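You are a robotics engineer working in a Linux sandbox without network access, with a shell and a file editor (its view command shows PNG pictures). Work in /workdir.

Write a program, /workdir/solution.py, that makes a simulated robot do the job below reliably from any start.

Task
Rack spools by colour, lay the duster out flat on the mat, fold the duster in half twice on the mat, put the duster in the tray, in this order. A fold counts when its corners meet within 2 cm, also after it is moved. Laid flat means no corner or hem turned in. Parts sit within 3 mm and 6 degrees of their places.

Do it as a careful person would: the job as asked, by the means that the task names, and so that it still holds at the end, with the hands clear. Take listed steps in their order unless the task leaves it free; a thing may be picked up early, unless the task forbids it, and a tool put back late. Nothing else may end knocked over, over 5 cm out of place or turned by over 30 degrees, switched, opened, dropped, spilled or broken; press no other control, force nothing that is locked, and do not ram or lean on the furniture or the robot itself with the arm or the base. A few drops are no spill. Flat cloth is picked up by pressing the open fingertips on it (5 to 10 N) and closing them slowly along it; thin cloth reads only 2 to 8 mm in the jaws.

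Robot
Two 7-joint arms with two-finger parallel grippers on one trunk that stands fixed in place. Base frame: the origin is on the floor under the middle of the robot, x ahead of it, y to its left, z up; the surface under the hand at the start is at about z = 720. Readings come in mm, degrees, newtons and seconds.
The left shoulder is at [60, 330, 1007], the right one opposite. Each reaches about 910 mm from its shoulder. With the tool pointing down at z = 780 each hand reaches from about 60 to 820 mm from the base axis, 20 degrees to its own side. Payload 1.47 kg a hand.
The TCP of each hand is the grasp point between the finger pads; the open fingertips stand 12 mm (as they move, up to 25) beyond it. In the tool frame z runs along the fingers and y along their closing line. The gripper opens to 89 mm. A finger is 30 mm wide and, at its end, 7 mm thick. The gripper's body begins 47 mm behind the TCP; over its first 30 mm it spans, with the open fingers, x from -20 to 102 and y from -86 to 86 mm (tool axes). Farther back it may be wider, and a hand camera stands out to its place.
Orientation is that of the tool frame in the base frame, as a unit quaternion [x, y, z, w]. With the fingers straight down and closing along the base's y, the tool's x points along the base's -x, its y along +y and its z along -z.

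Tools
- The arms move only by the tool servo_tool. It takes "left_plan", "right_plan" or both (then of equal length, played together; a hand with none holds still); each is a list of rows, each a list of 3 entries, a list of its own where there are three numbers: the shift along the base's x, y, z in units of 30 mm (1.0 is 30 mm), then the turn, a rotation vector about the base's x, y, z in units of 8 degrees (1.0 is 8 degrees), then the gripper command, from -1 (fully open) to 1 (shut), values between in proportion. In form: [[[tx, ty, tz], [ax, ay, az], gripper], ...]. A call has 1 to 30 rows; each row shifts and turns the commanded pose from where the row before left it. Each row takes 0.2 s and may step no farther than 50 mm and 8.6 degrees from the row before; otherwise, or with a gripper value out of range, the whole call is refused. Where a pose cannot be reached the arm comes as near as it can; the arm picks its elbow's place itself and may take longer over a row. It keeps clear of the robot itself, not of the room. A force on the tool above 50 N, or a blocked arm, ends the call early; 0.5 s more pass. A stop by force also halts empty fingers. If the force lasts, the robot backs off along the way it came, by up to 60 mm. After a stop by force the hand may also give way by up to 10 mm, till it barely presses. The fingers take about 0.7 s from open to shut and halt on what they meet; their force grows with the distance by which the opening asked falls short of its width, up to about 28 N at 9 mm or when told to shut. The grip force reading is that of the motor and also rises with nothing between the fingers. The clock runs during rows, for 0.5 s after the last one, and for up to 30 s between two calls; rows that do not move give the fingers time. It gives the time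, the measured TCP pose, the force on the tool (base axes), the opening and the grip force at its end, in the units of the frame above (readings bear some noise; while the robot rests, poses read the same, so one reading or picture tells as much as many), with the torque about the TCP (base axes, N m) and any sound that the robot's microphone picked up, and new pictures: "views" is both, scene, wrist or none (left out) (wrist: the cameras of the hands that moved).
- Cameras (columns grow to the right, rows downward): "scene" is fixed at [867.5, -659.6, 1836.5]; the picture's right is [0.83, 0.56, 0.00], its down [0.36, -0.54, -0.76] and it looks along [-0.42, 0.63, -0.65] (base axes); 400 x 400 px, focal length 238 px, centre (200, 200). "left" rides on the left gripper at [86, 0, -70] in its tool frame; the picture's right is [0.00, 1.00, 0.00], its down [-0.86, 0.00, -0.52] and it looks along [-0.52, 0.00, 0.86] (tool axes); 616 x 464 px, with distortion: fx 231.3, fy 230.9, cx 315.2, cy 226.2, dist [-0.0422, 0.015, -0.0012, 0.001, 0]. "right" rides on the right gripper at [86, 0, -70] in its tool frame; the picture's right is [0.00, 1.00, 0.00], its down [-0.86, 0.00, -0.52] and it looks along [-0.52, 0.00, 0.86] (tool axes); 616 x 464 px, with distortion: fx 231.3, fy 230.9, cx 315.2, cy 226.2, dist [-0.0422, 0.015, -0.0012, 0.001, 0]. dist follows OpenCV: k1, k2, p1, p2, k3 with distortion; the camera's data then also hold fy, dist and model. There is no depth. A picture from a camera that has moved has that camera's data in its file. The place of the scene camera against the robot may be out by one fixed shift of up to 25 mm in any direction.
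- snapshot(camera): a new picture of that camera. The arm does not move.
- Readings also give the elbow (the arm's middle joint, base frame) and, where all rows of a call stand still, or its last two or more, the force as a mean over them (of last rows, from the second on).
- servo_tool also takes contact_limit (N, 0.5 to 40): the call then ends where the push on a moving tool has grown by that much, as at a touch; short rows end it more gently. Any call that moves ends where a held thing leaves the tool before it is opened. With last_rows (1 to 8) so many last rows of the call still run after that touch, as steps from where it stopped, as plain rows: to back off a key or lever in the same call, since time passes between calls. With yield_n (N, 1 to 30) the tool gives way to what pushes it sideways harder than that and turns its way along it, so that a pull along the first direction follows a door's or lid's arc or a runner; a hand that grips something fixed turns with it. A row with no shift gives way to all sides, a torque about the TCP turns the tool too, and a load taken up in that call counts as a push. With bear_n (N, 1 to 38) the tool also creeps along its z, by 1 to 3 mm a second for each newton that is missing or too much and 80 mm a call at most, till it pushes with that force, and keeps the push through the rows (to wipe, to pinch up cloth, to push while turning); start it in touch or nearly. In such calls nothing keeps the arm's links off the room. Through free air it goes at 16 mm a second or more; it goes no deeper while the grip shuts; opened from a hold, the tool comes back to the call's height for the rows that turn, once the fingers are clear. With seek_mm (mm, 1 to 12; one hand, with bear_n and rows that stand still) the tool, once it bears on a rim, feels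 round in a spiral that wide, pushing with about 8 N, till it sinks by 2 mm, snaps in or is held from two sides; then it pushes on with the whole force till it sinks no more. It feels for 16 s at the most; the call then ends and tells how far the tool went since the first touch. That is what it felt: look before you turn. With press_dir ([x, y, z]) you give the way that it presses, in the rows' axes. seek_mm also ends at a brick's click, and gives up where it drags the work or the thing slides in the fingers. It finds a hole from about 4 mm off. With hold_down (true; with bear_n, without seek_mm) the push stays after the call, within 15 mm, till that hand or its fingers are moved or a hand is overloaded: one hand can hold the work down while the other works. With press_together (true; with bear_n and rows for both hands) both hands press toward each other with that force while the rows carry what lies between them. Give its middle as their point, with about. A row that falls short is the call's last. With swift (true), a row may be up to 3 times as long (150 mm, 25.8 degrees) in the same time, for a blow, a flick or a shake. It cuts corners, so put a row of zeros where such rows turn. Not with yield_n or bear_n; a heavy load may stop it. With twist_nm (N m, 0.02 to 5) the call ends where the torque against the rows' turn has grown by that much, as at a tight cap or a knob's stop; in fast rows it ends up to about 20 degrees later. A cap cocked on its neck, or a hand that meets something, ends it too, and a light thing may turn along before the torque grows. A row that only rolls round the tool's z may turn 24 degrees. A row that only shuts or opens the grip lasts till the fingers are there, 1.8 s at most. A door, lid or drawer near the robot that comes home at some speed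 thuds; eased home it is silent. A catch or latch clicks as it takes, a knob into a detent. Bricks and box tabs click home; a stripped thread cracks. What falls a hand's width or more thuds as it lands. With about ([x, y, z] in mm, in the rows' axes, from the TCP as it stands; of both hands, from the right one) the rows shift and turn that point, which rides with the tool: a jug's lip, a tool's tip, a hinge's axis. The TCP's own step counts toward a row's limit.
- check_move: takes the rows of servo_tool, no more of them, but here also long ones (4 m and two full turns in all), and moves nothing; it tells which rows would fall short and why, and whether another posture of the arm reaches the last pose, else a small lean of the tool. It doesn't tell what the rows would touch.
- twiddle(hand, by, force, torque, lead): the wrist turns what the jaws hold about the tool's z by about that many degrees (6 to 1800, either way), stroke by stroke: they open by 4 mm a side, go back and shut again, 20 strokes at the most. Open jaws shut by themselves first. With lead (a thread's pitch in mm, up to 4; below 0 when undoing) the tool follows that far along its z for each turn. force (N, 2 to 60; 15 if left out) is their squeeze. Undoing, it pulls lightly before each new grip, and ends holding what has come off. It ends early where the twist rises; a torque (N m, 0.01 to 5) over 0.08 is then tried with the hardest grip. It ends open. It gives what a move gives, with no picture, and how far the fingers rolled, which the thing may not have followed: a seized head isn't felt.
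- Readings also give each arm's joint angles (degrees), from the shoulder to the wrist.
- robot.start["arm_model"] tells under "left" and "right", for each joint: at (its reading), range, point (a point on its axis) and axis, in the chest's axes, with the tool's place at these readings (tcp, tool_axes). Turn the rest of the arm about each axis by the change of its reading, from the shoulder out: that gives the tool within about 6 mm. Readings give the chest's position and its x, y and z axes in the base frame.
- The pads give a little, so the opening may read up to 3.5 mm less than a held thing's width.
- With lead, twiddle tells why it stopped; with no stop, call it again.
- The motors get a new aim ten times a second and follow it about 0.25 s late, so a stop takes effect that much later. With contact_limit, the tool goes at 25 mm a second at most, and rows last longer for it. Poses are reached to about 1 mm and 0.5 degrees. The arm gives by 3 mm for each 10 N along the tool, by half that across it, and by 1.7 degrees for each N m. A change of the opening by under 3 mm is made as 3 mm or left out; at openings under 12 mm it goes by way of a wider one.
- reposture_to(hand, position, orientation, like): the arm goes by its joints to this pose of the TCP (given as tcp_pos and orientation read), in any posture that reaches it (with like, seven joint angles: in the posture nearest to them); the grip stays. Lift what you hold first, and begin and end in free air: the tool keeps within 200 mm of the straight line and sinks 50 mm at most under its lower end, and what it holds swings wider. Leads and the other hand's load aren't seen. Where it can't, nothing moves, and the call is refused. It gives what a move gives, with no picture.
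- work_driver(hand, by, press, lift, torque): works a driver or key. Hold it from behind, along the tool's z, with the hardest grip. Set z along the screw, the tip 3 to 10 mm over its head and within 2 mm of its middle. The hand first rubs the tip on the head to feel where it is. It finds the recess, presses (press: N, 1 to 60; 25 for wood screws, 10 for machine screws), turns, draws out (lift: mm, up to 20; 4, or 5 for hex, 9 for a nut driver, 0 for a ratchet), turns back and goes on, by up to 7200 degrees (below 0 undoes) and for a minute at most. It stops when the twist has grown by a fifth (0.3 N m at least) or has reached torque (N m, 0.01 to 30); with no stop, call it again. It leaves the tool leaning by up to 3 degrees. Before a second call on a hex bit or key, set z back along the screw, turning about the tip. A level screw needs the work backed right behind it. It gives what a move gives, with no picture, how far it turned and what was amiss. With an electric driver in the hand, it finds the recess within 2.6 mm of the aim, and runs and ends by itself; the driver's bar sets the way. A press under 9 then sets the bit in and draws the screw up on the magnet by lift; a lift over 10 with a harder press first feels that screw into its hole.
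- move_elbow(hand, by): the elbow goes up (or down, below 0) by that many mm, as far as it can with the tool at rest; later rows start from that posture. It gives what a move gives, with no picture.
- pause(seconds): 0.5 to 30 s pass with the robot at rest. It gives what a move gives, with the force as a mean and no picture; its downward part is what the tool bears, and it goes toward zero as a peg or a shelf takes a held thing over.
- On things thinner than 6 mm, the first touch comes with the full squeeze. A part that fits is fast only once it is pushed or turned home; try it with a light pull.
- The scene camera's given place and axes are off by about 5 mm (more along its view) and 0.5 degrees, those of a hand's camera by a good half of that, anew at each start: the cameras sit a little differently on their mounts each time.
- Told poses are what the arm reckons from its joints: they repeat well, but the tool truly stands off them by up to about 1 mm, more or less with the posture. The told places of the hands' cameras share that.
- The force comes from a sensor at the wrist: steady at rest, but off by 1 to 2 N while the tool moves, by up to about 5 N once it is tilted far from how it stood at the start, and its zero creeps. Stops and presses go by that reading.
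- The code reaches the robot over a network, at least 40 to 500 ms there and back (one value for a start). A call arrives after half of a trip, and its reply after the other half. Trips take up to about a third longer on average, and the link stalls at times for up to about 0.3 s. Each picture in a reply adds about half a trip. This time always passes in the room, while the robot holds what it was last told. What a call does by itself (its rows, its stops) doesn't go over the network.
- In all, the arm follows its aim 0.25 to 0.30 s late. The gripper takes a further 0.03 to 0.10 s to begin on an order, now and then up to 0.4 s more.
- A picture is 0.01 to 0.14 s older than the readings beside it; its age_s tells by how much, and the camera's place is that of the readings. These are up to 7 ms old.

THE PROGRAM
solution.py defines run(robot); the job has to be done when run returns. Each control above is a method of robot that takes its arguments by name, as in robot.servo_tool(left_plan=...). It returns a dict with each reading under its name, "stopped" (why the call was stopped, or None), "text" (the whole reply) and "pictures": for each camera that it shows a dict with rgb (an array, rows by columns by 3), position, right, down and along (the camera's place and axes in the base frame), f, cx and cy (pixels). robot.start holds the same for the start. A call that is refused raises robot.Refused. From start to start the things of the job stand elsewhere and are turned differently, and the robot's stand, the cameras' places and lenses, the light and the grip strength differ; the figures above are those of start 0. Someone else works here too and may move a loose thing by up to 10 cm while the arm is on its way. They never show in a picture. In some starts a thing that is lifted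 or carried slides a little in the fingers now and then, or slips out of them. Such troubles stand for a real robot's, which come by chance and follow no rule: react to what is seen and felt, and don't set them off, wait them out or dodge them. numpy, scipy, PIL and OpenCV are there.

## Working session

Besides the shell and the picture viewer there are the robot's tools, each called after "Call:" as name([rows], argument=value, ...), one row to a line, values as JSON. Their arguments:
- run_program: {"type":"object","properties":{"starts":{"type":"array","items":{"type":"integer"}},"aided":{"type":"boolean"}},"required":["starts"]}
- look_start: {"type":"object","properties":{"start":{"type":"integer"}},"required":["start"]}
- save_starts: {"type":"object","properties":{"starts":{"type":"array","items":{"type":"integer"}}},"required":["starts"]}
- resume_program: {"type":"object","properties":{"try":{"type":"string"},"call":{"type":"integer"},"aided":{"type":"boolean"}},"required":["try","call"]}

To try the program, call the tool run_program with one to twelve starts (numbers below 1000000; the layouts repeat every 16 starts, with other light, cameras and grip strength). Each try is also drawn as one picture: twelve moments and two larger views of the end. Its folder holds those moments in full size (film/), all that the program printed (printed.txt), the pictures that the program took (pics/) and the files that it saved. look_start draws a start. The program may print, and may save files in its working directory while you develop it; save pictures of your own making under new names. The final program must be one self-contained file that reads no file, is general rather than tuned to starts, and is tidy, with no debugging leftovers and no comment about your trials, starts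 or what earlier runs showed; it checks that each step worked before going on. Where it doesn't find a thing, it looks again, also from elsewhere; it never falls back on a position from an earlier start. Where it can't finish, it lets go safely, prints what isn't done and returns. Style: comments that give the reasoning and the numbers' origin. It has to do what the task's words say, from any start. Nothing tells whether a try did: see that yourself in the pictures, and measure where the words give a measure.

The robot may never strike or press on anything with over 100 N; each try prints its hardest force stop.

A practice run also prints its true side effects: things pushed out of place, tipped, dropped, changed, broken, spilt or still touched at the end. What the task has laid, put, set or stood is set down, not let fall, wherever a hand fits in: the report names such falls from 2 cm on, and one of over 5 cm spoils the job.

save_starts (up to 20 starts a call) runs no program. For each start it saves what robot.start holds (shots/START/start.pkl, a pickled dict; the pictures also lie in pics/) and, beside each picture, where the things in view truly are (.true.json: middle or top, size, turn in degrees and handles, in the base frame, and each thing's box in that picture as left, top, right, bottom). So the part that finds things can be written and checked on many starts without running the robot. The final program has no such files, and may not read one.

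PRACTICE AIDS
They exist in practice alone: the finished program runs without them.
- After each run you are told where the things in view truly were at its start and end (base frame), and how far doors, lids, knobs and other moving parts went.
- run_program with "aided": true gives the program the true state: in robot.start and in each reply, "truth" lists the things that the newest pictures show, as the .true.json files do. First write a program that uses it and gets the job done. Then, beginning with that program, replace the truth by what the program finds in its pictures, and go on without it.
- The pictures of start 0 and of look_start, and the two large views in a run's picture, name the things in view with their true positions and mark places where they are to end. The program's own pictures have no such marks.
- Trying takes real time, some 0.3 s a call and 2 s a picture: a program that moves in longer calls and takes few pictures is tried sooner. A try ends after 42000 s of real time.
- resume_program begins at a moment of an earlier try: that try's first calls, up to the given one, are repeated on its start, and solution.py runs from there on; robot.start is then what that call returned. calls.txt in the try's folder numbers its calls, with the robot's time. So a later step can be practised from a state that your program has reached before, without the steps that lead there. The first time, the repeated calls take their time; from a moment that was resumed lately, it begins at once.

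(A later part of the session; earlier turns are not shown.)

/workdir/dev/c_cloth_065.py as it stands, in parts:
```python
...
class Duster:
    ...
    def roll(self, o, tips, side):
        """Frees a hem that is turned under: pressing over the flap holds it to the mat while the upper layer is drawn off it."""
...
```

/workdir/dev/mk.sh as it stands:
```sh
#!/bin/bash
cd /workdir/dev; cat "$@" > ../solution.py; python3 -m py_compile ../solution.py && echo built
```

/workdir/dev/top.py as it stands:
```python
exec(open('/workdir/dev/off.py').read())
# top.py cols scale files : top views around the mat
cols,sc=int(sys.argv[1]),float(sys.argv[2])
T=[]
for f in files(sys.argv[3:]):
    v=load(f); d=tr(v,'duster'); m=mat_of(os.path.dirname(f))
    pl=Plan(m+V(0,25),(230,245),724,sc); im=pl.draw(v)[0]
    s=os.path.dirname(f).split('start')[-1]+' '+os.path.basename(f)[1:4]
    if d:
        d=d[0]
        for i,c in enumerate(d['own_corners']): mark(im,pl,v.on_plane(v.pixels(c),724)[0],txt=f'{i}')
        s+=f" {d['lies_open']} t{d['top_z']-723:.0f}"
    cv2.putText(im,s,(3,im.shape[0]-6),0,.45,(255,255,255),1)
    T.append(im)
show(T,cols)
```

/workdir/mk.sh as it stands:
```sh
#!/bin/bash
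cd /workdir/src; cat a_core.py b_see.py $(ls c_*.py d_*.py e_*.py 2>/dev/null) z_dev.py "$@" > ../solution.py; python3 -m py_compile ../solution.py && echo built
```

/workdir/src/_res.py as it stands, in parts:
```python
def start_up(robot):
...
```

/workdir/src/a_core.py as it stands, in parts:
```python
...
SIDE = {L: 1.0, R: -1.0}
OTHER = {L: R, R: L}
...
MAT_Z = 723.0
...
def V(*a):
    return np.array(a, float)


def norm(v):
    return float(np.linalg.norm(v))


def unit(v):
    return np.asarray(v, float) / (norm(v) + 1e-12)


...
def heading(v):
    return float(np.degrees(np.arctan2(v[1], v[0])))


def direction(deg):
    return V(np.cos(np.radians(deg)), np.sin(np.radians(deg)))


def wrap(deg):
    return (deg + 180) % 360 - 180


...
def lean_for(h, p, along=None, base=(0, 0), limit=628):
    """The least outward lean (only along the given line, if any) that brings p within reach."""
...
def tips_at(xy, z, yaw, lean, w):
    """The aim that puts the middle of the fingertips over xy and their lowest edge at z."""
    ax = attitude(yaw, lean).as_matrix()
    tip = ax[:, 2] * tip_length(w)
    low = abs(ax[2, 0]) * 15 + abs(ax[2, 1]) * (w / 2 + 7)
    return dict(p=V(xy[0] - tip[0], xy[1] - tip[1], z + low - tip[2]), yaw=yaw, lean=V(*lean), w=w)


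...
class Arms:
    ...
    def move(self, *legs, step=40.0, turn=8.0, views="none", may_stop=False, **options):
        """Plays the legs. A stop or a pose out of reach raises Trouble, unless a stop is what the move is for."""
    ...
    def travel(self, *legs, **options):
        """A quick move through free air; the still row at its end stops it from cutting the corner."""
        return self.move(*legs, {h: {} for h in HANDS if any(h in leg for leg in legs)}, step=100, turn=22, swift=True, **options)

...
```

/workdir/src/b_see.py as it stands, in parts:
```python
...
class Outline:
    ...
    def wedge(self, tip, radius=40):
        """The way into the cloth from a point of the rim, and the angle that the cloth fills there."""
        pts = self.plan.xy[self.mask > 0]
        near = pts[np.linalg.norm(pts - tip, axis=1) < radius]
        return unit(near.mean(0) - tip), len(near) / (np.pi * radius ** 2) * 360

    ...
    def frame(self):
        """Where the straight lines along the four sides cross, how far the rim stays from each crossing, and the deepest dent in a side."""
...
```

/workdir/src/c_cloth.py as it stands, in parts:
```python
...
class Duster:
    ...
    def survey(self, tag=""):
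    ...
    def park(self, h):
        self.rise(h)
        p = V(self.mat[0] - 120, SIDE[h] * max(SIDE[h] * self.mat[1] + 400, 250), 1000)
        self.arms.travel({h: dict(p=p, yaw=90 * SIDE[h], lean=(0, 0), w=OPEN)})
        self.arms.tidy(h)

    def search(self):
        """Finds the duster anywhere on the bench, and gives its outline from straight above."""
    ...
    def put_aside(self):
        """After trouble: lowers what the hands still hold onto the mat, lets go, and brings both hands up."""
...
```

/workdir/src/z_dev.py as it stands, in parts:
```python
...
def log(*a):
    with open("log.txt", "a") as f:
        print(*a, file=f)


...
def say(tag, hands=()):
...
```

```bash
cd /workdir; python3 dev/sm.py 096; ls runs | tail -15
```

```text
== 49:
  @11 .31 g2.0 len352 g2.9 span363 len359 g5.6 !56 stopped in row 30 (left hand): the held thing left the t X(stopped in row 30 (left hand): h)
  @65 .21 g10.8 len357 g2.9 span378 tri@98 adv64 g2.9 @126=.88/f45 p1un3 @134=.98/f12 p0up2 @144=.98/f6 p13 @152=1.0/f8 p0up2 @162=1.0/f5 p13 @170=1.0/f4 p0up3 !177 stopped in row 4 (left hand): the force on the tool pas X(stopped in row 4 (left hand): fo)
== 50:
  @10 .28 g2.4 len366 !33 stopped in row 3 (right hand): the held thing left the t g3.1 span389 tri@44 adv61 g1.9 @73=.89/f67 p1un3 @81=.94/f16 p02up @91=.96/f15 p13up @101=.96/f14 p02 @109=.97/f14 p13up @119=.97/f12 p02 @127=.98/f11 p13up @137=1.0/f4 FLAT g2.4/2.9 F1@146(270x152) pk@153=33 [5 0][-3.8 1.6] X(corners do not meet)
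  @163 .26 g2.9 len334 g2.4 len335 g3.1 span368 len356 g3.6 len344 g12.0 span376 tri@236 adv31 adv56 g2.4 ~268 L 27 5 ~269 R 4 3 ~270 L 3 3 ~270 R 3 3 @272=.73/f46 p1un3 @280=.91/f12 p02 @288=.87/f23 p13 @296=.97/f7 proll1 @304=.94/f35 p02up @314=.91/f11 p03 @322=1.0/f13 p02 @330=.99/f6 p1un3up @340=1.0/f8 X(duster does not come flat)
== 52:
  @10 .29 g1.9 len375 g1.9 span397 tri@42 adv25 adv64 g3.5 @78=.89/f66 p1un3 @86=1.0/f3 FLAT g2.6/2.6 F1@95(271x152) pk@102=14 [0 0][4.1 0.5] g4.5 pk@120=12 [2 4][1.6 5.5] pk@133=9 [2 2][2.3 5.8] DUSTER True
  @140 .27 g3.5 len229 g8.3 len229 g0.0 g1.9 len337 !191 stopped in row 2 (right hand): the held thing left the g1.9 span381 tri@202 adv45 adv92 g2.6 @238=.83/f35 p1un3 @246=.9/f14 p02 @254=.98/f6 p13 @262=.99/f3 p03 @270=1.0/f2 FLAT g2.6/2.6 F1@279(291x142) pk@286=16 [4 0][7.5 1.1] X(corners do not meet)
== 53:
  @9 .31 g2.3 len374 g2.3 span394 tri@41 adv49 adv59 g3.3 @76=.82/f42 p1un3 @84=.98/f4 FLAT g2.3/2.3 F1@93(269x152) pk@100=15 [0 2][-0.2 5.3] g2.6 pk@118=20 [7 8][0.8 6.4] pk@131=18 [7 7][1.5 6.7] pk@144=17 [7 7][1.4 6.7] DUSTER True
  @151 .26 g2.6 len338 g2.3 len338 g2.3 span388 tri@192 adv13 adv36 adv50 g2.6 ~231 L 39 6 ~232 R 6 6 ~233 L 8 8 ~233 R 8 8 @236=.68/f64 p1un3 @244=.98/f18 proll1 @252=.93/f39 p02 @260=.95/f35 p1un3 @268=.96/f12 proll1 @276=.94/f19 p02 @284=.97/f13 p1un3 @292=.99/f8 proll1 @300=.97/f22 p02 @308=.98/f20 p1un3 @316=.98/f18 proll1 @324=.94/f42 p1un3 @332=.97/f13 X(duster does not come flat)
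== 54:
  @9 .27 g2.0 len371 g2.9 span393 tri@41 adv40 adv45 g3.2 @76=.35 X(duster does not come flat)
  @85 .35 g2.3 len386 g2.3 span402 tri@110 adv49 adv49 g3.2 @146=.69/f68 p1un3 @154=.98/f26 p0up2 ~159 R 6 6 ~160 R 6 6 ~161 R 6 6 ~162 R 6 6 @164=.98/f26 p1up3up @174=.99/f25 p0up2 ~179 R 6 6 ~180 R 6 6 ~181 R 6 6 ~182 R 6 6 @184=.99/f26 p1up3 @194=1.0/f28 proll1 @202=.98/f19 p0up2up ~207 R 6 6 ~208 R 6 6 ~209 R 6 6 ~210 R 5 5 @212=.99/f18 p1un3 @220=1.0/f28 proll1 @228=.97/f33 p0up2 ~233 R 6 6 ~234 R 6 6 ~235 R 6 6 ~236 R 6 6 @238=.97/f28 p1un3 @246=1.0/f26 X(duster does not come flat)
== 56:
  @10 .29 g2.1 len277 g2.1 len368 g2.9 span391 tri@51 adv43 adv51 g2.5 @87=.82/f42 p1un3 @95=.99/f4 FLAT g2.5/2.5 F1@104(291x140) pk@111=17 [10 0][0.6 -1.5] ~120 L 8 8 ~121 L 7 7 pk@124=15 [0 0][-0.2 -1.5] g3.2 pk@142=12 [13 0][2.9 -0.8] pk@155=12 [13 0][3.9 0.8] pk@168=9 [4 0][1.3 0.9] DUSTER True
  @175 .26 g2.5 len293 g2.5 len367 g2.1 span396 tri@216 adv38 adv50 g2.1 @252=.89/f65 p1un3 ~257 R 53 7 ~258 R 5 5 @260=.98/f28 proll1 @268=.9/f39 p1un3 @276=.98/f6 p02 @284=1.0/f6 p13up @294=1.0/f6 p02 @302=1.0/f6 p13up @312=1.0/f6 proll3 @320=1.0/f15 X(duster does not come flat)
== 57:
  @9 .33 g1.6 len340 g2.9 span371 len548 X(hand can't get at duster)
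  @57 .25 g1.9 len207 g3.2 len251 g2.6 len257 g1.6 !115 stopped in row 22 (left hand): the held thing left the X(stopped in row 22 (left hand): h)
== 58:
  @9 .27 g1.9 len380 g2.5 span400 tri@41 adv61 g2.8 @70=.89/f59 p1un3 @78=1.0/f4 p12 @86=1.0/f2 FLAT g2.5/2.8 F1@95(273x152) pk@102=22 [0 5][5.3 9.1] g3.1 pk@120=33 [2 13][7.2 14.1] pk@133=32 [2 14][7 13.9] pk@146=32 [2 14][6.9 14.9] X(corners do not meet)
  @155 .26 g2.5 len340 g1.9 len362 !187 stopped in row 3 (right hand): the held thing left the g1.9 span393 tri@198 adv6 adv51 g2.5 @234=.83/f67 p1un3 @242=.92/f78 p02 @250=.92/f74 p13 @258=.99/f20 p02 @266=.99/f18 p13 @274=.99/f5 p12 @282=1.0/f2 FLAT g2.5/2.5 F1@291(272x151) pk@298=14 [0 0][5.5 1.5] g3.7 pk@316=12 [2 4][3.7 4.4] pk@329=12 [2 0][3.8 3.4] DUSTER True
== 59:
  @10 .3 g6.9 len266 g2.6 len319 g2.0 span373 len338 g0.0 g2.3 len344 g12.9 span384 tri@95 adv43 adv65 g2.0 @131=.79/f39 p1un3 @139=.92/f19 p02 @147=.99/f6 p13 @155=1.0/f3 FLAT g2.3/2.0 F1@164(293x141) pk@171=15 [0 2][6.6 1.9] g5.9 pk@189=17 [7 0][7.3 8.3] pk@202=16 [7 17][7.2 7.7] pk@215=17 [5 17][5.2 10.4] X(corners do not meet)
  @224 .27 g2.3 len242 g2.0 len263 g5.0 len344 g2.0 span381 tri@280 adv56 g1.3 g2.0 @314=.8/f36 p1un3 @322=.85/f36 p02 @330=.88/f24 p13 @338=.9/f21 p02 @346=.91/f20 p13 @354=.95/f10 proll1 @363=.92/f15 p02 @371=.92/f14 p1un3 @379=.92/f13 p02 @387=.92/f13 p13 @395=.92/f13 X(duster does not come flat)
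== 60:
  @10 .3 g2.1 len376 g2.5 span393 tri@42 adv59 g2.1 @71=.89/f66 p1un3 @79=.99/f2 FLAT g2.5/2.5 F1@88(272x148) pk@95=11 [0 0][3.6 1.3] g3.2 pk@113=7 [2 0][4.1 3.1] pk@126=7 [2 0][4.8 2.6] DUSTER True
  @133 .26 g2.9 len214 g2.1 len293 g0.0 g2.5 len337 g2.1 span365 len345 g0.0 g2.5 len352 g9.7 !224 stopped in row 16 (right hand): the held thing left the X(duster slipped)
== 62:
  @9 .27 g1.6 !24 stopped in row 6 (left hand): the held thing left the to X(stopped in row 6 (left hand): he)
  @33 .25 g5.6 len212 g3.2 len266 g2.3 len273 g3.2 len279 g3.6 len268 g2.9 len235 g2.3 X(duster stays bunched)
== 63:
  @10 .36 g1.9 len339 g2.9 span399 tri@42 adv14 adv28 adv45 g2.4 @85=.89/f65 p1un3 @93=1.0/f2 FLAT g2.4/2.4 F1@102(262x151) pk@109=25 [0 9][3.3 11.8] X(corners do not meet)
  @119 .27 g2.4 len315 g12.8 len351 g2.4 span379 tri@160 adv51 g2.9 @188=.82/f37 p1un3 @196=.86/f51 p02 @205=.86/f45 p13 @213=.93/f16 proll3 @221=.93/f16 p02 @229=.94/f15 p13un @237=.97/f16 proll2 @245=.94/f22 p02un @253=.94/f16 X(duster does not come flat)
093_start50
094_start50
095_start50
096_start49
096_start50
096_start52
096_start53
096_start54
096_start56
096_start57
096_start58
096_start59
096_start60
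096_start62
096_start63
```

```bash
cd /workdir; cat > dev/lf.py <<'E'
import sys,re,glob,numpy as np
# per smooth round: true heights by position (NR FR FL NL), mesh index, what was done
r=sys.argv[1]; ds=[f'runs/{r}_start{s}' for s in sys.argv[2:]] or sorted(glob.glob(f'runs/{r}_start*'),key=lambda d:int(d.split('start')[-1]))
SQ=np.array([[-1,-1],[1,-1],[1,1],[-1,1]])
for d in ds:
    print('==',d[-8:])
    for l in open(d+'/log.txt'):
        m=re.match(r'\[(\d+) t=(\d+)\] (.*)',l)
        if not m: continue
        n,tt,t=m.groups()
        if t.startswith('LOOK') and '[[' in t:
            c=np.array(eval(t[t.index('[['):])); e=c[:,:2]-c[:,:2].mean(0); k=[int(np.argmax(e@s)) for s in SQ]
            s=f" @{n} t{tt} {re.search(r'open ([0-9.]+)',t).group(1)} m{''.join(map(str,k))} z{(c[k,2]-724).tolist()}".replace(', ',' ')
        elif t.startswith('sides'):
            s+=' '+re.sub(r'\s+',' ',t[6:t.index(' off')].replace('.','').replace(',','')).replace('[ ','[')
        elif t.startswith(('pair','FLAT','TROUBLE')):
            try: print(s,t.split(' |')[0][:30].replace('pair ','p')); s=''
            except NameError: pass
E
python3 dev/lf.py 096 49 50 56 54
```

```text
== _start49
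 @126 t376 0.88 m0123 z[18 11 5 0] [224 273 329 272] dent 35 gaps [11 20 47 5] lifts [14 10 6 -2] angles [135 128 102 120] p1un3
 @134 t398 0.98 m0123 z[21 0 0 0] [284 274 294 271] dent 9 gaps [12 6 10 5] lifts [18 -1 -0 -1] angles [148 108 75 107] p0up2
 @144 t422 0.98 m0123 z[15 0 3 0] [285 272 292 275] dent 3 gaps [4 4 1 4] lifts [12 -2 1 -3] angles [126 118 103 113] p13
 @152 t441 1.0 m0123 z[16 0 2 0] [292 276 293 272] dent 2 gaps [5 4 1 3] lifts [14 -1 1 -2] angles [137 114 96 113] p0up2
 @162 t465 1.0 m0123 z[15 0 3 0] [292 274 294 275] dent 3 gaps [5 3 0 4] lifts [11 -2 1 -2] angles [135 118 107 112] p13
 @170 t484 1.0 m0123 z[14 0 2 0] [293 274 294 275] dent 2 gaps [4 3 1 4] lifts [10 -2 1 -3] angles [127 118 110 111] p0up3
 TROUBLE stopped in row 4 (left
== _start50
 @73 t174 0.89 m2301 z[0 0 13 14] [278 271 287 271] dent 52 gaps [3 69 1 12] lifts [-2 -0 12 8] angles [105 121 106 141] p1un3
 @81 t194 0.94 m2301 z[0 4 10 12] [276 258 292 268] dent 17 gaps [1 9 1 7] lifts [-2 2 9 9] angles [108 102 101 136] p02up
 @91 t215 0.96 m2301 z[0 4 7 12] [285 262 290 271] dent 15 gaps [0 6 2 4] lifts [-3 2 7 9] angles [107 100 101 142] p13up
 @101 t235 0.96 m2301 z[0 5 7 12] [285 262 292 272] dent 14 gaps [0 6 2 6] lifts [-3 4 6 10] angles [109 106 97 145] p02
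 @109 t250 0.97 m2301 z[0 5 6 12] [286 265 292 272] dent 14 gaps [1 5 2 5] lifts [-3 4 6 9] angles [112 109 104 144] p13up
 @119 t269 0.97 m2301 z[0 5 6 12] [287 266 292 272] dent 12 gaps [1 3 3 6] lifts [-2 3 6 9] angles [107 111 103 139] p02
 @127 t285 0.98 m2301 z[0 5 6 12] [288 266 292 273] dent 11 gaps [0 3 3 6] lifts [-3 3 5 9] angles [108 103 103 142] p13up
 @137 t304 1.0 m2301 z[0 8 6 12] [290 269 292 272] dent 3 gaps [0 3 2 6] lifts [-2 7 7 10] angles [108 120 101 139] FLAT
 TROUBLE the corners do not mee
 @272 t686 0.73 m2301 z[9 4 5 13] [181 251 287 272] dent 34 gaps [9 15 32 22] lifts [6 3 19 4] angles [119 119 55 150] p1un3
 @280 t704 0.91 m2301 z[9 10 15 13] [278 271 258 273] dent 12 gaps [2 6 8 13] lifts [7 8 18 11] angles [116 132 150 148] p02
 @288 t722 0.87 m2301 z[0 10 5 13] [279 257 246 268] dent 9 gaps [2 4 7 7] lifts [-2 8 12 10] angles [101 132 114 151] p13
 @296 t737 0.97 m2301 z[3 10 10 15] [298 270 278 271] dent 7 gaps [1 9 8 9] lifts [1 8 10 13] angles [98 132 128 142] proll1
 @304 t754 0.94 m2301 z[3 10 9 15] [300 270 275 271] dent 24 gaps [1 37 5 9] lifts [1 7 9 13] angles [90 136 129 156] p02up
 @314 t776 0.91 m2301 z[4 10 5 13] [289 255 268 266] dent 9 gaps [2 10 10 6] lifts [2 8 10 11] angles [85 129 142 145] p03
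 @322 t792 1.0 m2301 z[1 10 21 14] [292 273 291 271] dent 4 gaps [1 8 11 7] lifts [-1 8 19 11] angles [94 132 153 154] p02
 @330 t807 0.99 m2301 z[0 10 7 14] [290 266 296 273] dent 4 gaps [1 7 1 8] lifts [-2 8 7 12] angles [103 134 108 158] p1un3up
 @340 t828 1.0 m2301 z[1 9 15 15] [292 272 293 269] dent 3 gaps [1 4 3 9] lifts [-1 8 14 13] angles [94 134 126 159] TROUBLE the duster does not co
== _start56
 @87 t251 0.82 m2103 z[0 2 17 4] [227 269 257 294] dent 38 gaps [8 44 5 7] lifts [-1 1 10 2] angles [113 106 74 122] p1un3
 @95 t272 0.99 m2103 z[0 4 7 6] [267 292 264 288] dent 2 gaps [1 0 0 2] lifts [-1 4 5 3] angles [104 107 98 119] FLAT
 @252 t712 0.89 m0321 z[7 0 3 16] [255 277 269 287] dent 65 gaps [6 60 1 13] lifts [5 7 1 10] angles [94 142 108 146] p1un3
 @260 t732 0.98 m0321 z[5 0 3 16] [268 291 267 287] dent 28 gaps [0 24 1 9] lifts [5 0 2 12] angles [107 169 104 135] proll1
 @268 t751 0.9 m0321 z[5 0 3 16] [263 276 269 291] dent 34 gaps [3 41 2 9] lifts [4 -1 2 12] angles [103 114 105 134] p1un3
 @276 t771 0.98 m0321 z[8 0 3 16] [266 292 269 285] dent 2 gaps [0 5 1 7] lifts [6 -1 2 12] angles [97 124 107 154] p02
 @284 t790 1.0 m0321 z[4 0 0 16] [265 291 273 286] dent 2 gaps [1 3 0 7] lifts [3 -1 -3 12] angles [98 119 107 137] p13up
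 @294 t814 1.0 m0321 z[4 0 0 16] [267 291 272 287] dent 2 gaps [1 3 0 6] lifts [3 -1 -2 12] angles [98 108 106 133] p02
 @302 t831 1.0 m0321 z[3 0 0 16] [269 290 271 289] dent 2 gaps [1 1 1 6] lifts [2 -1 -3 12] angles [101 113 110 136] p13up
 @312 t855 1.0 m0321 z[4 0 0 16] [269 291 273 291] dent 2 gaps [0 3 0 8] lifts [4 -1 -3 12] angles [105 119 106 134] proll3
 @320 t873 1.0 m0321 z[5 0 0 16] [270 291 271 290] dent 7 gaps [0 3 0 17] lifts [4 -1 -3 11] angles [100 111 99 149] TROUBLE the duster does not co
== _start54
 @76 t204 0.35 m2100 z[2 27 20 20] TROUBLE the duster does not co
 @146 t382 0.69 m2301 z[0 10 24 10] [293 137 257 284] dent 25 gaps [23 13 1 5] lifts [34 17 17 10] angles [98 150 32 120] p1un3
 @154 t402 0.98 m2301 z[4 16 10 10] [285 263 297 272] dent 11 gaps [0 7 2 4] lifts [32 11 8 7] angles [103 141 110 114] p0up2
 @164 t424 0.98 m2301 z[3 17 9 10] [286 266 295 271] dent 10 gaps [1 10 1 2] lifts [32 13 6 8] angles [101 146 103 115] p1up3up
 @174 t444 0.99 m2301 z[3 17 9 9] [289 268 293 271] dent 11 gaps [0 7 1 2] lifts [31 14 6 7] angles [104 153 102 113] p0up2
 @184 t465 0.99 m2301 z[2 17 10 9] [289 268 293 271] dent 11 gaps [0 7 1 2] lifts [32 15 7 7] angles [96 154 104 113] p1up3
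 @194 t486 1.0 m2301 z[4 16 13 9] [294 273 289 273] dent 3 gaps [0 8 1 3] lifts [34 15 10 7] angles [98 148 116 111] proll1
 @202 t503 0.98 m2301 z[4 12 13 9] [290 265 290 276] dent 19 gaps [1 17 1 3] lifts [8 10 9 7] angles [97 124 114 110] p0up2up
 @212 t526 0.99 m2301 z[3 12 11 9] [289 265 292 276] dent 18 gaps [0 15 0 3] lifts [8 10 8 7] angles [98 127 111 113] p1un3
 @220 t544 1.0 m2301 z[3 11 9 9] [285 272 296 273] dent 7 gaps [1 14 1 3] lifts [34 6 6 8] angles [97 137 104 113] proll1
 @228 t561 0.97 m2301 z[3 11 10 9] [287 264 295 276] dent 22 gaps [0 35 1 3] lifts [34 7 7 7] angles [101 141 111 115] p0up2
 @238 t585 0.97 m2301 z[2 11 11 9] [291 258 293 279] dent 23 gaps [4 29 1 2] lifts [34 6 8 8] angles [96 143 111 117] p1un3
 @246 t602 1.0 m2301 z[2 11 10 9] [283 275 296 272] dent 4 gaps [1 13 2 3] lifts [32 6 8 7] angles [95 138 111 113] TROUBLE the duster does not co
```

```bash
cd /workdir; cat dev/off.py; ls runs/096_start54/p1[4-9]*png | tr '\n' ' '; python3 dev/top.py 3 0.9 096s54:41r,48r,55r,75l,193r,194r
```

```text
import json,pickle,glob,os,sys
for f in ['a_core.py','b_see.py']+sorted(os.path.basename(x) for x in glob.glob('/workdir/src/[cde]_*.py')): exec(open('/workdir/src/'+f).read())
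def say(*a,**k): pass
def log(*a): pass
def say_cloth(*a,**k): pass
def load(path):
    path=path[:-4] if path.endswith('.png') else path
    d=json.load(open(path+'.json')); d['rgb']=cv2.imread(path+'.png')[:,:,::-1].copy()
    m=d.get('mount',np.zeros(6)); lg=os.path.dirname(path)+'/log.txt'
    if os.path.exists(lg) and 'scene' not in path:
        c=[l for l in open(lg) if l.startswith('calibration')]
        if c: m=np.array(eval(c[0][12:c[0].index(']')+1])[:12]).reshape(2,6)[int('right' in path)]
    v=View(d,m); v.truth=d.get('truth'); v.d=d; return v
def tr(v,name): return [t for t in (v.truth or []) if t['name']==name]
MATS=[(600,25),(550,-25),(650,-75),(500,-25),(500,25),(600,75),(550,225),(500,25),(600,25),(600,-25),(600,-125),(550,25),(600,-25),(550,75),(600,-75),(500,-25)]
def mat_of(run): return V(*MATS[int(run.rstrip('/').split('start')[-1].split('/')[0])%16])
def show(tiles,cols,name='a'):
    H=max(t.shape[0] for t in tiles); W=max(t.shape[1] for t in tiles); T=[]
    for t in tiles:
        if t.ndim==2: t=np.dstack([t]*3)
        c=np.zeros((H,W,3),np.uint8); c[:t.shape[0],:t.shape[1]]=t; T.append(c)
    while len(T)%cols: T.append(np.zeros((H,W,3),np.uint8))
    cv2.imwrite(f'/workdir/dev/v/{name}.png',np.vstack([np.hstack(T[i:i+cols]) for i in range(0,len(T),cols)])[:,:,::-1])
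def mark(im,pl,p,col=(255,0,0),txt=None,r=3):
    c=tuple(int(round(x)) for x in pl.cell(p)); cv2.circle(im,c,r,col,1)
    if txt is not None: cv2.putText(im,str(txt),(c[0]+4,c[1]-3),0,.4,col,1)
def files(args):
    """run_start:call[l|r],call.. -> newest picture at or before that call"""
    out=[]
    for a in args:
        if ':' not in a: out.append(a); continue
        r,cs=a.split(':'); r='/workdir/runs/'+r.replace('s','_start')
        for c in cs.split(','):
            cam={'r':'right','l':'left','s':'scene'}.get(c[-1],'left'); n=int(c.rstrip('lrs'))
            out.append([f for f in sorted(glob.glob(f'{r}/p*_{cam}.png')) if int(os.path.basename(f)[1:4])<=n][-1])
    return out
runs/096_start54/p144_left.png runs/096_start54/p144_right.png runs/096_start54/p146_left.png runs/096_start54/p146_right.png runs/096_start54/p153_left.png runs/096_start54/p153_right.png runs/096_start54/p154_left.png runs/096_start54/p154_right.png runs/096_start54/p163_left.png runs/096_start54/p163_right.png runs/096_start54/p164_left.png runs/096_start54/p164_right.png runs/096_start54/p173_left.png runs/096_start54/p173_right.png runs/096_start54/p174_left.png runs/096_start54/p174_right.png runs/096_start54/p183_left.png runs/096_start54/p183_right.png runs/096_start54/p184_left.png runs/096_start54/p184_right.png runs/096_start54/p193_left.png runs/096_start54/p193_right.png runs/096_start54/p194_left.png runs/096_start54/p194_right.png 
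```

View /workdir/dev/v/a.png

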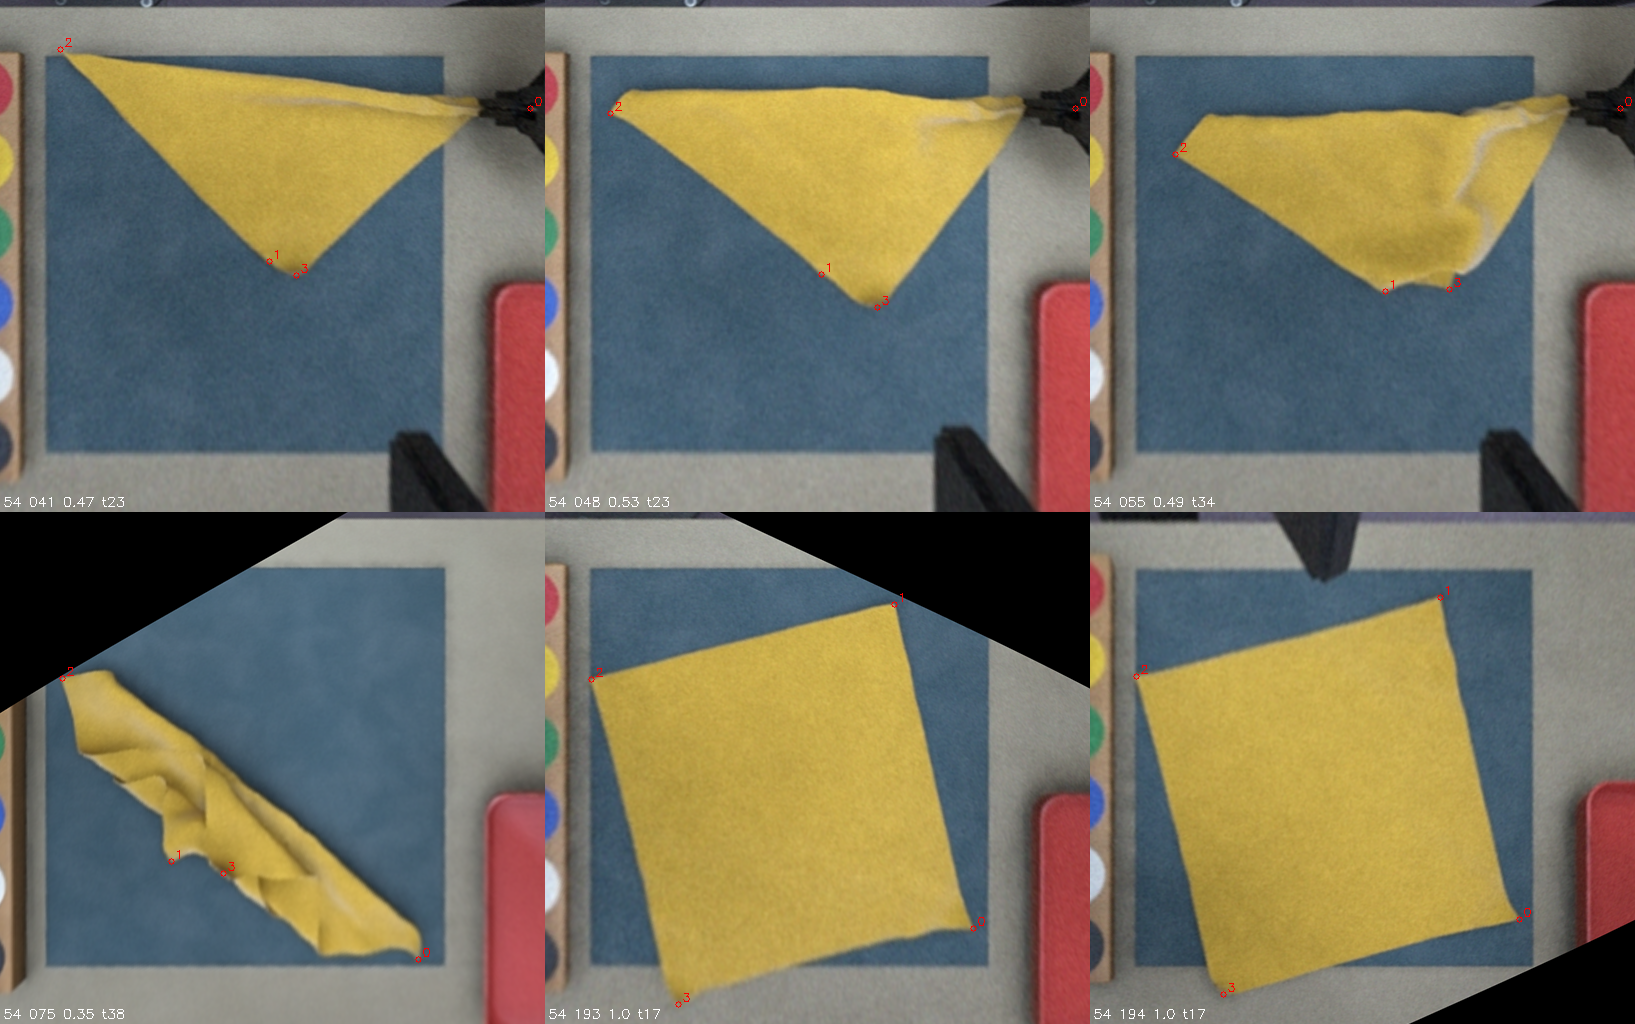

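```bash
cd /workdir; python3 dev/top.py 4 1.15 096s59:386l,394r 096s63:236l,252l 096s53:267r,331r 096s56:259r 096s58:241r
```

```text
(no output)
```

View /workdir/dev/v/a.png

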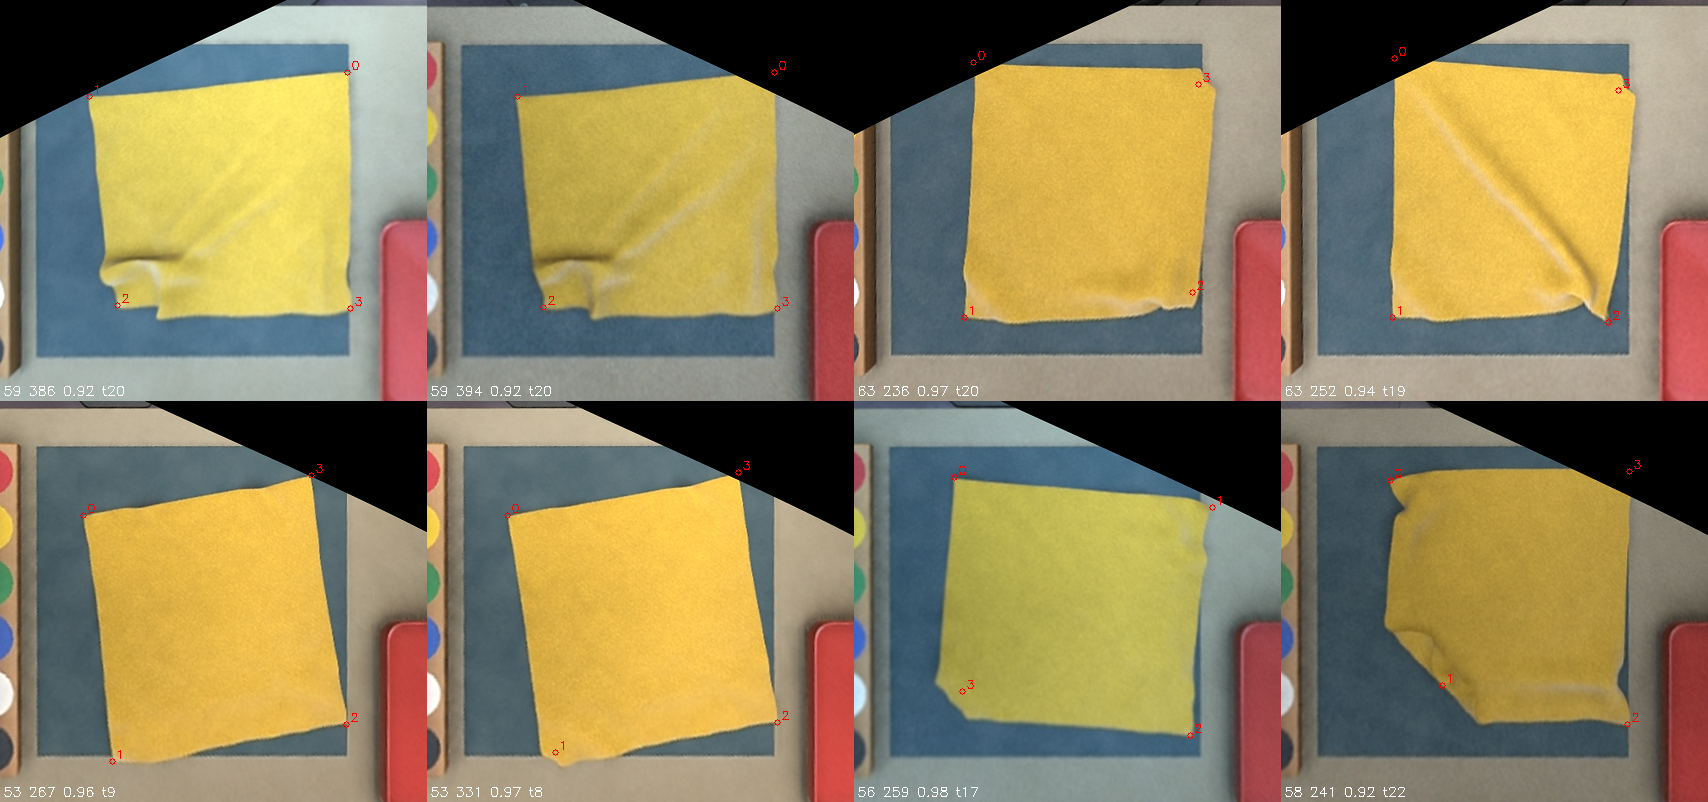

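```bash
cd /workdir; cat dev/x/u3.py | head -30; cat > dev/x/b1.py <<'E'


def bend_back(self, h, tip, inward, lean=55, length=100):
    arms = self.arms
    side = V(0, -SIDE[h])
    turn = wrap(heading(side) - heading(inward))
    yaw = 180 * SIDE[h] - turn
    def at(run, height, part, w=0):
        xy = tip + inward * run
        base = direction(heading(inward) + turn * part) * lean * part
        base = lean_for(h, V(*xy, MAT_Z + height + 26), along=direction(yaw + turn * part), base=base, limit=634)
        aim = tips_at(xy, MAT_Z + height, yaw + turn * part, base, w)
        return {h: aim}
    arms.travel(at(0, 85, 0, 36))
    arms.move(at(0, 25, 0, 36))
    arms.move(at(0, 3.5, 0, 36), {h: {}, "rows": 2}, step=8, views="wrist")
    arms.move(at(0, 3.5, 0, 0) | {"rows": 4}, {h: {}, "rows": 3}, views="wrist")
    say("clamped", [h])
    path = [at(length * 1.1 * (1 - np.cos(a)), 3.5 + 0.95 * length * np.sin(a), a / (np.pi / 2)) for a in np.radians(np.arange(15, 91, 15))]
    arms.move(*path, {h: {}, "rows": 3}, step=15, turn=6, views="both", may_stop=True)
    say("peeled", [h])
    arms.move(*path[-2::-1], at(-4, 14, 0), step=15, turn=6, may_stop=True)
    say("back", [h])
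    arms.move({h: dict(w=30)}, {h: {}}, {h: dict(d=V(0, 0, 90))}, may_stop=True)


def state(cloth, tag):
    o = cloth.survey(tag)
    (q, gaps, dent), tips = o.frame(), o.tips()
    lifts = V(*map(o.lift, tips))
    sides = np.linalg.norm(q - np.roll(q, -1, 0), axis=1)
    say(f"sides {sides.round()} dent {dent:.0f} gaps {gaps.round()} lifts {lifts.round()} angles {[round(o.wedge(t, 16)[1]) for t in tips]} off 0 fault 0")
    say("pair " + tag)
    return o, q, tips, lifts


def run(robot):
    arms, cloth = start_up(robot)
    o, q, tips, lifts = state(cloth, "before")
    for i in np.argsort(-lifts):
        if 7 < lifts[i] < 25:
            h = R if i < 2 else L
            inward = unit(unit(q[(i + 1) % 4] - q[i]) + unit(q[i - 1] - q[i]))
            cloth.park(OTHER[h])
            try:
                bend_back(cloth, h, tips[i] + inward * 1, inward)
            except Trouble as t:
                say("TROUBLE " + str(t), HANDS)
                cloth.put_aside()
            o, q, tips, _ = state(cloth, f"bent{i}")
E
dev/res2.sh 096 dev/x/b1.py
```

```text
def run(robot):
    arms, cloth = start_up(robot)
    try:
        q = cloth.smooth(False)
        say("FLAT")
    except Trouble as t:
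        say("TROUBLE " + str(t), HANDS)
built
```

Call:
resume_program(try="096_start50", call=137, aided=true)

```text
start 50: the program ran to its end; ended at 338 s after 14 calls; force stops 0; side effects: none; picture: runs/097_start50/film.png
truly, at the start (base frame, mm): spool middle [562.0, -565.0, 746.0], turned 124.0 degrees; spool middle [540.0, -404.0, 746.0], turned 77.0 degrees; spool middle [751.0, -514.0, 746.0], turned 25.0 degrees; spool middle [634.0, -402.0, 746.0], turned 117.0 degrees; spool middle [551.0, -484.0, 746.0], turned 31.0 degrees; spool middle [758.0, -404.0, 746.0], turned -158.0 degrees; duster middle [507.0, 302.0, 739.0], its own corners [[547.0, 394.0, 721.0], [494.0, 308.0, 721.0], [549.0, 285.0, 727.0], [549.0, 359.0, 721.0]], 28% lying open; mat top [650.0, -75.0, 723.0], turned -90.0 degrees; duster tray top [780.0, 250.0, 724.0], turned -90.0 degrees; spool rack middle [655.0, -305.0, 749.0], turned -90.0 degrees; tray middle [780.0, 250.0, 731.0], turned -90.0 degrees
truly, at the end (base frame, mm): spool middle [562.0, -565.0, 746.0], turned 124.0 degrees; spool middle [540.0, -404.0, 746.0], turned 77.0 degrees; spool middle [751.0, -514.0, 746.0], turned 25.0 degrees; spool middle [634.0, -402.0, 746.0], turned 117.0 degrees; spool middle [551.0, -484.0, 746.0], turned 31.0 degrees; spool middle [758.0, -404.0, 746.0], turned -158.0 degrees; duster middle [655.0, -49.0, 724.0], its own corners [[807.0, 81.0, 730.0], [511.0, 94.0, 731.0], [504.0, -182.0, 724.0], [798.0, -191.0, 731.0]], 100% lying open; mat top [650.0, -75.0, 723.0], turned -90.0 degrees; duster tray top [780.0, 250.0, 724.0], turned -90.0 degrees; spool rack middle [655.0, -305.0, 749.0], turned -90.0 degrees; tray middle [780.0, 250.0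, 731.0], turned -90.0 degrees
```

```bash
cd /workdir; ls runs | tail -2; python3 dev/lf.py 097; grep -E 'clamped|peeled|back|!' runs/097_start50/log.txt
```

```text
096_start63
097_start50
== _start50
 @4 t312 1.0 m2301 z[0 8 6 12] [290 269 292 271] dent 3 gaps [0 3 2 5] lifts [-2 6 6 10] angles [108 120 102 141] pbefore
 @14 t338 1.0 m2301 z[0 7 6 7] [291 269 292 273] dent 2 gaps [1 2 2 2] lifts [-2 6 7 6] angles [103 122 103 115] pbent3
[9 t=320] clamped | l [522, 85, 752] y223 l-0,0 F[0.6, -0.6, -0.4] g1.2
[10 t=325] peeled | l [596, 26, 843] y180 l0,-55 F[0.2, -0.5, -0.4] g1.2
[11 t=330] back | l [519, 88, 762] y223 l-0,-0 F[0.6, -0.4, -0.4] g1.2
```

```bash
cd /workdir; sed -i 's/lean=55, length=100/lean=72, length=110/; s/if 7 < lifts\[i\] < 25/if 5 < lifts[i] < 25/' dev/x/b1.py; dev/res2.sh 096 dev/x/b1.py
```

```text
built
```

Call:
resume_program(try="096_start50", call=137, aided=true)

```text
start 50: the program ran to its end; ended at 397 s after 34 calls; force stops 0; side effects: none; picture: runs/098_start50/film.png
truly, at the start (base frame, mm): spool middle [562.0, -565.0, 746.0], turned 124.0 degrees; spool middle [540.0, -404.0, 746.0], turned 77.0 degrees; spool middle [751.0, -514.0, 746.0], turned 25.0 degrees; spool middle [634.0, -402.0, 746.0], turned 117.0 degrees; spool middle [551.0, -484.0, 746.0], turned 31.0 degrees; spool middle [758.0, -404.0, 746.0], turned -158.0 degrees; duster middle [507.0, 302.0, 739.0], its own corners [[547.0, 394.0, 721.0], [494.0, 308.0, 721.0], [549.0, 285.0, 727.0], [549.0, 359.0, 721.0]], 28% lying open; mat top [650.0, -75.0, 723.0], turned -90.0 degrees; duster tray top [780.0, 250.0, 724.0], turned -90.0 degrees; spool rack middle [655.0, -305.0, 749.0], turned -90.0 degrees; tray middle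 [780.0, 250.0, 731.0], turned -90.0 degrees
truly, at the end (base frame, mm): spool middle [562.0, -565.0, 746.0], turned 124.0 degrees; spool middle [540.0, -404.0, 746.0], turned 77.0 degrees; spool middle [751.0, -514.0, 746.0], turned 25.0 degrees; spool middle [634.0, -402.0, 746.0], turned 117.0 degrees; spool middle [551.0, -484.0, 746.0], turned 31.0 degrees; spool middle [758.0, -404.0, 746.0], turned -158.0 degrees; duster middle [654.0, -49.0, 724.0], its own corners [[806.0, 81.0, 730.0], [510.0, 95.0, 730.0], [503.0, -182.0, 724.0], [796.0, -189.0, 730.0]], 100% lying open; mat top [650.0, -75.0, 723.0], turned -90.0 degrees; duster tray top [780.0, 250.0, 724.0], turned -90.0 degrees; spool rack middle [655.0, -305.0, 749.0], turned -90.0 degrees; tray middle [780.0, 250.0, 731.0], turned -90.0 degrees
```

```bash
cd /workdir; python3 dev/lf.py 098; grep -E 'clamped|peeled|back|!' runs/098_start50/log.txt; cat dev/wc.py
```

```text
== _start50
 @4 t312 1.0 m2301 z[0 8 6 12] [290 269 292 271] dent 3 gaps [0 3 2 6] lifts [-2 6 6 9] angles [103 120 102 142] pbefore
 @14 t341 1.0 m2301 z[0 7 6 6] [291 269 291 273] dent 2 gaps [0 1 3 1] lifts [-2 6 6 4] angles [110 115 104 113] pbent3
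 @24 t368 1.0 m2301 z[0 7 6 6] [291 269 291 273] dent 2 gaps [1 2 3 1] lifts [-1 5 7 4] angles [98 120 102 111] pbent2
 @34 t397 1.0 m2301 z[0 6 6 6] [291 269 292 273] dent 2 gaps [0 3 3 1] lifts [-3 4 6 4] angles [109 124 102 111] pbent1
[9 t=321] clamped | l [520, 84, 753] y223 l0,-0 F[0.6, -0.4, -0.6] g1.2
[10 t=327] peeled | l [603, 19, 845] y180 l-0,-72 F[0.5, -0.5, -0.4] g1.2
[11 t=332] back | l [517, 87, 763] y223 l-0,0 F[0.3, -0.2, -0.6] g1.2
[19 t=349] clamped | l [796, 86, 756] y133 l17,-18 F[0.8, -0.4, 0.1] g0.0
[20 t=354] peeled | l [715, 22, 846] y180 l-0,-72 F[0.4, -0.3, -0.1] g0.0
[21 t=359] back | l [800, 88, 768] y132 l16,-18 F[1.1, -0.5, 0.2] g0.0
[29 t=378] clamped | r [790, -193, 755] y-137 l9,8 F[-0.4, 0.0, 0.5] g0.0
[30 t=384] peeled | r [711, -127, 845] y-180 l-1,72 F[-2.2, 0.1, 0.7] g0.0
[31 t=389] back | r [793, -197, 766] y-137 l9,9 F[-0.6, 0.1, 0.4] g0.0
exec(open('/workdir/dev/off.py').read())
# wc.py cols files : raw wrist picture round the fingertips, with true corners
cols=int(sys.argv[1]); T=[]
for f in files(sys.argv[2:]):
    v=load(f); im=v.rgb.copy(); d=tr(v,'duster')
    im=cv2.resize(im[190:310,255:385],None,fx=2.5,fy=2.5,interpolation=cv2.INTER_CUBIC)
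    if d:
        for i,c in enumerate(d[0]['own_corners']):
            p=(v.pixels(c)-(255,190))*2.5
            if abs(p).max()<2000: cv2.circle(im,tuple(int(x) for x in p),3,(255,0,0),1)
    cv2.putText(im,os.path.dirname(f).split('start')[-1]+' '+os.path.basename(f)[1:4],(3,15),0,.5,(255,255,255),1)
    T.append(im)
show(T,cols)
```

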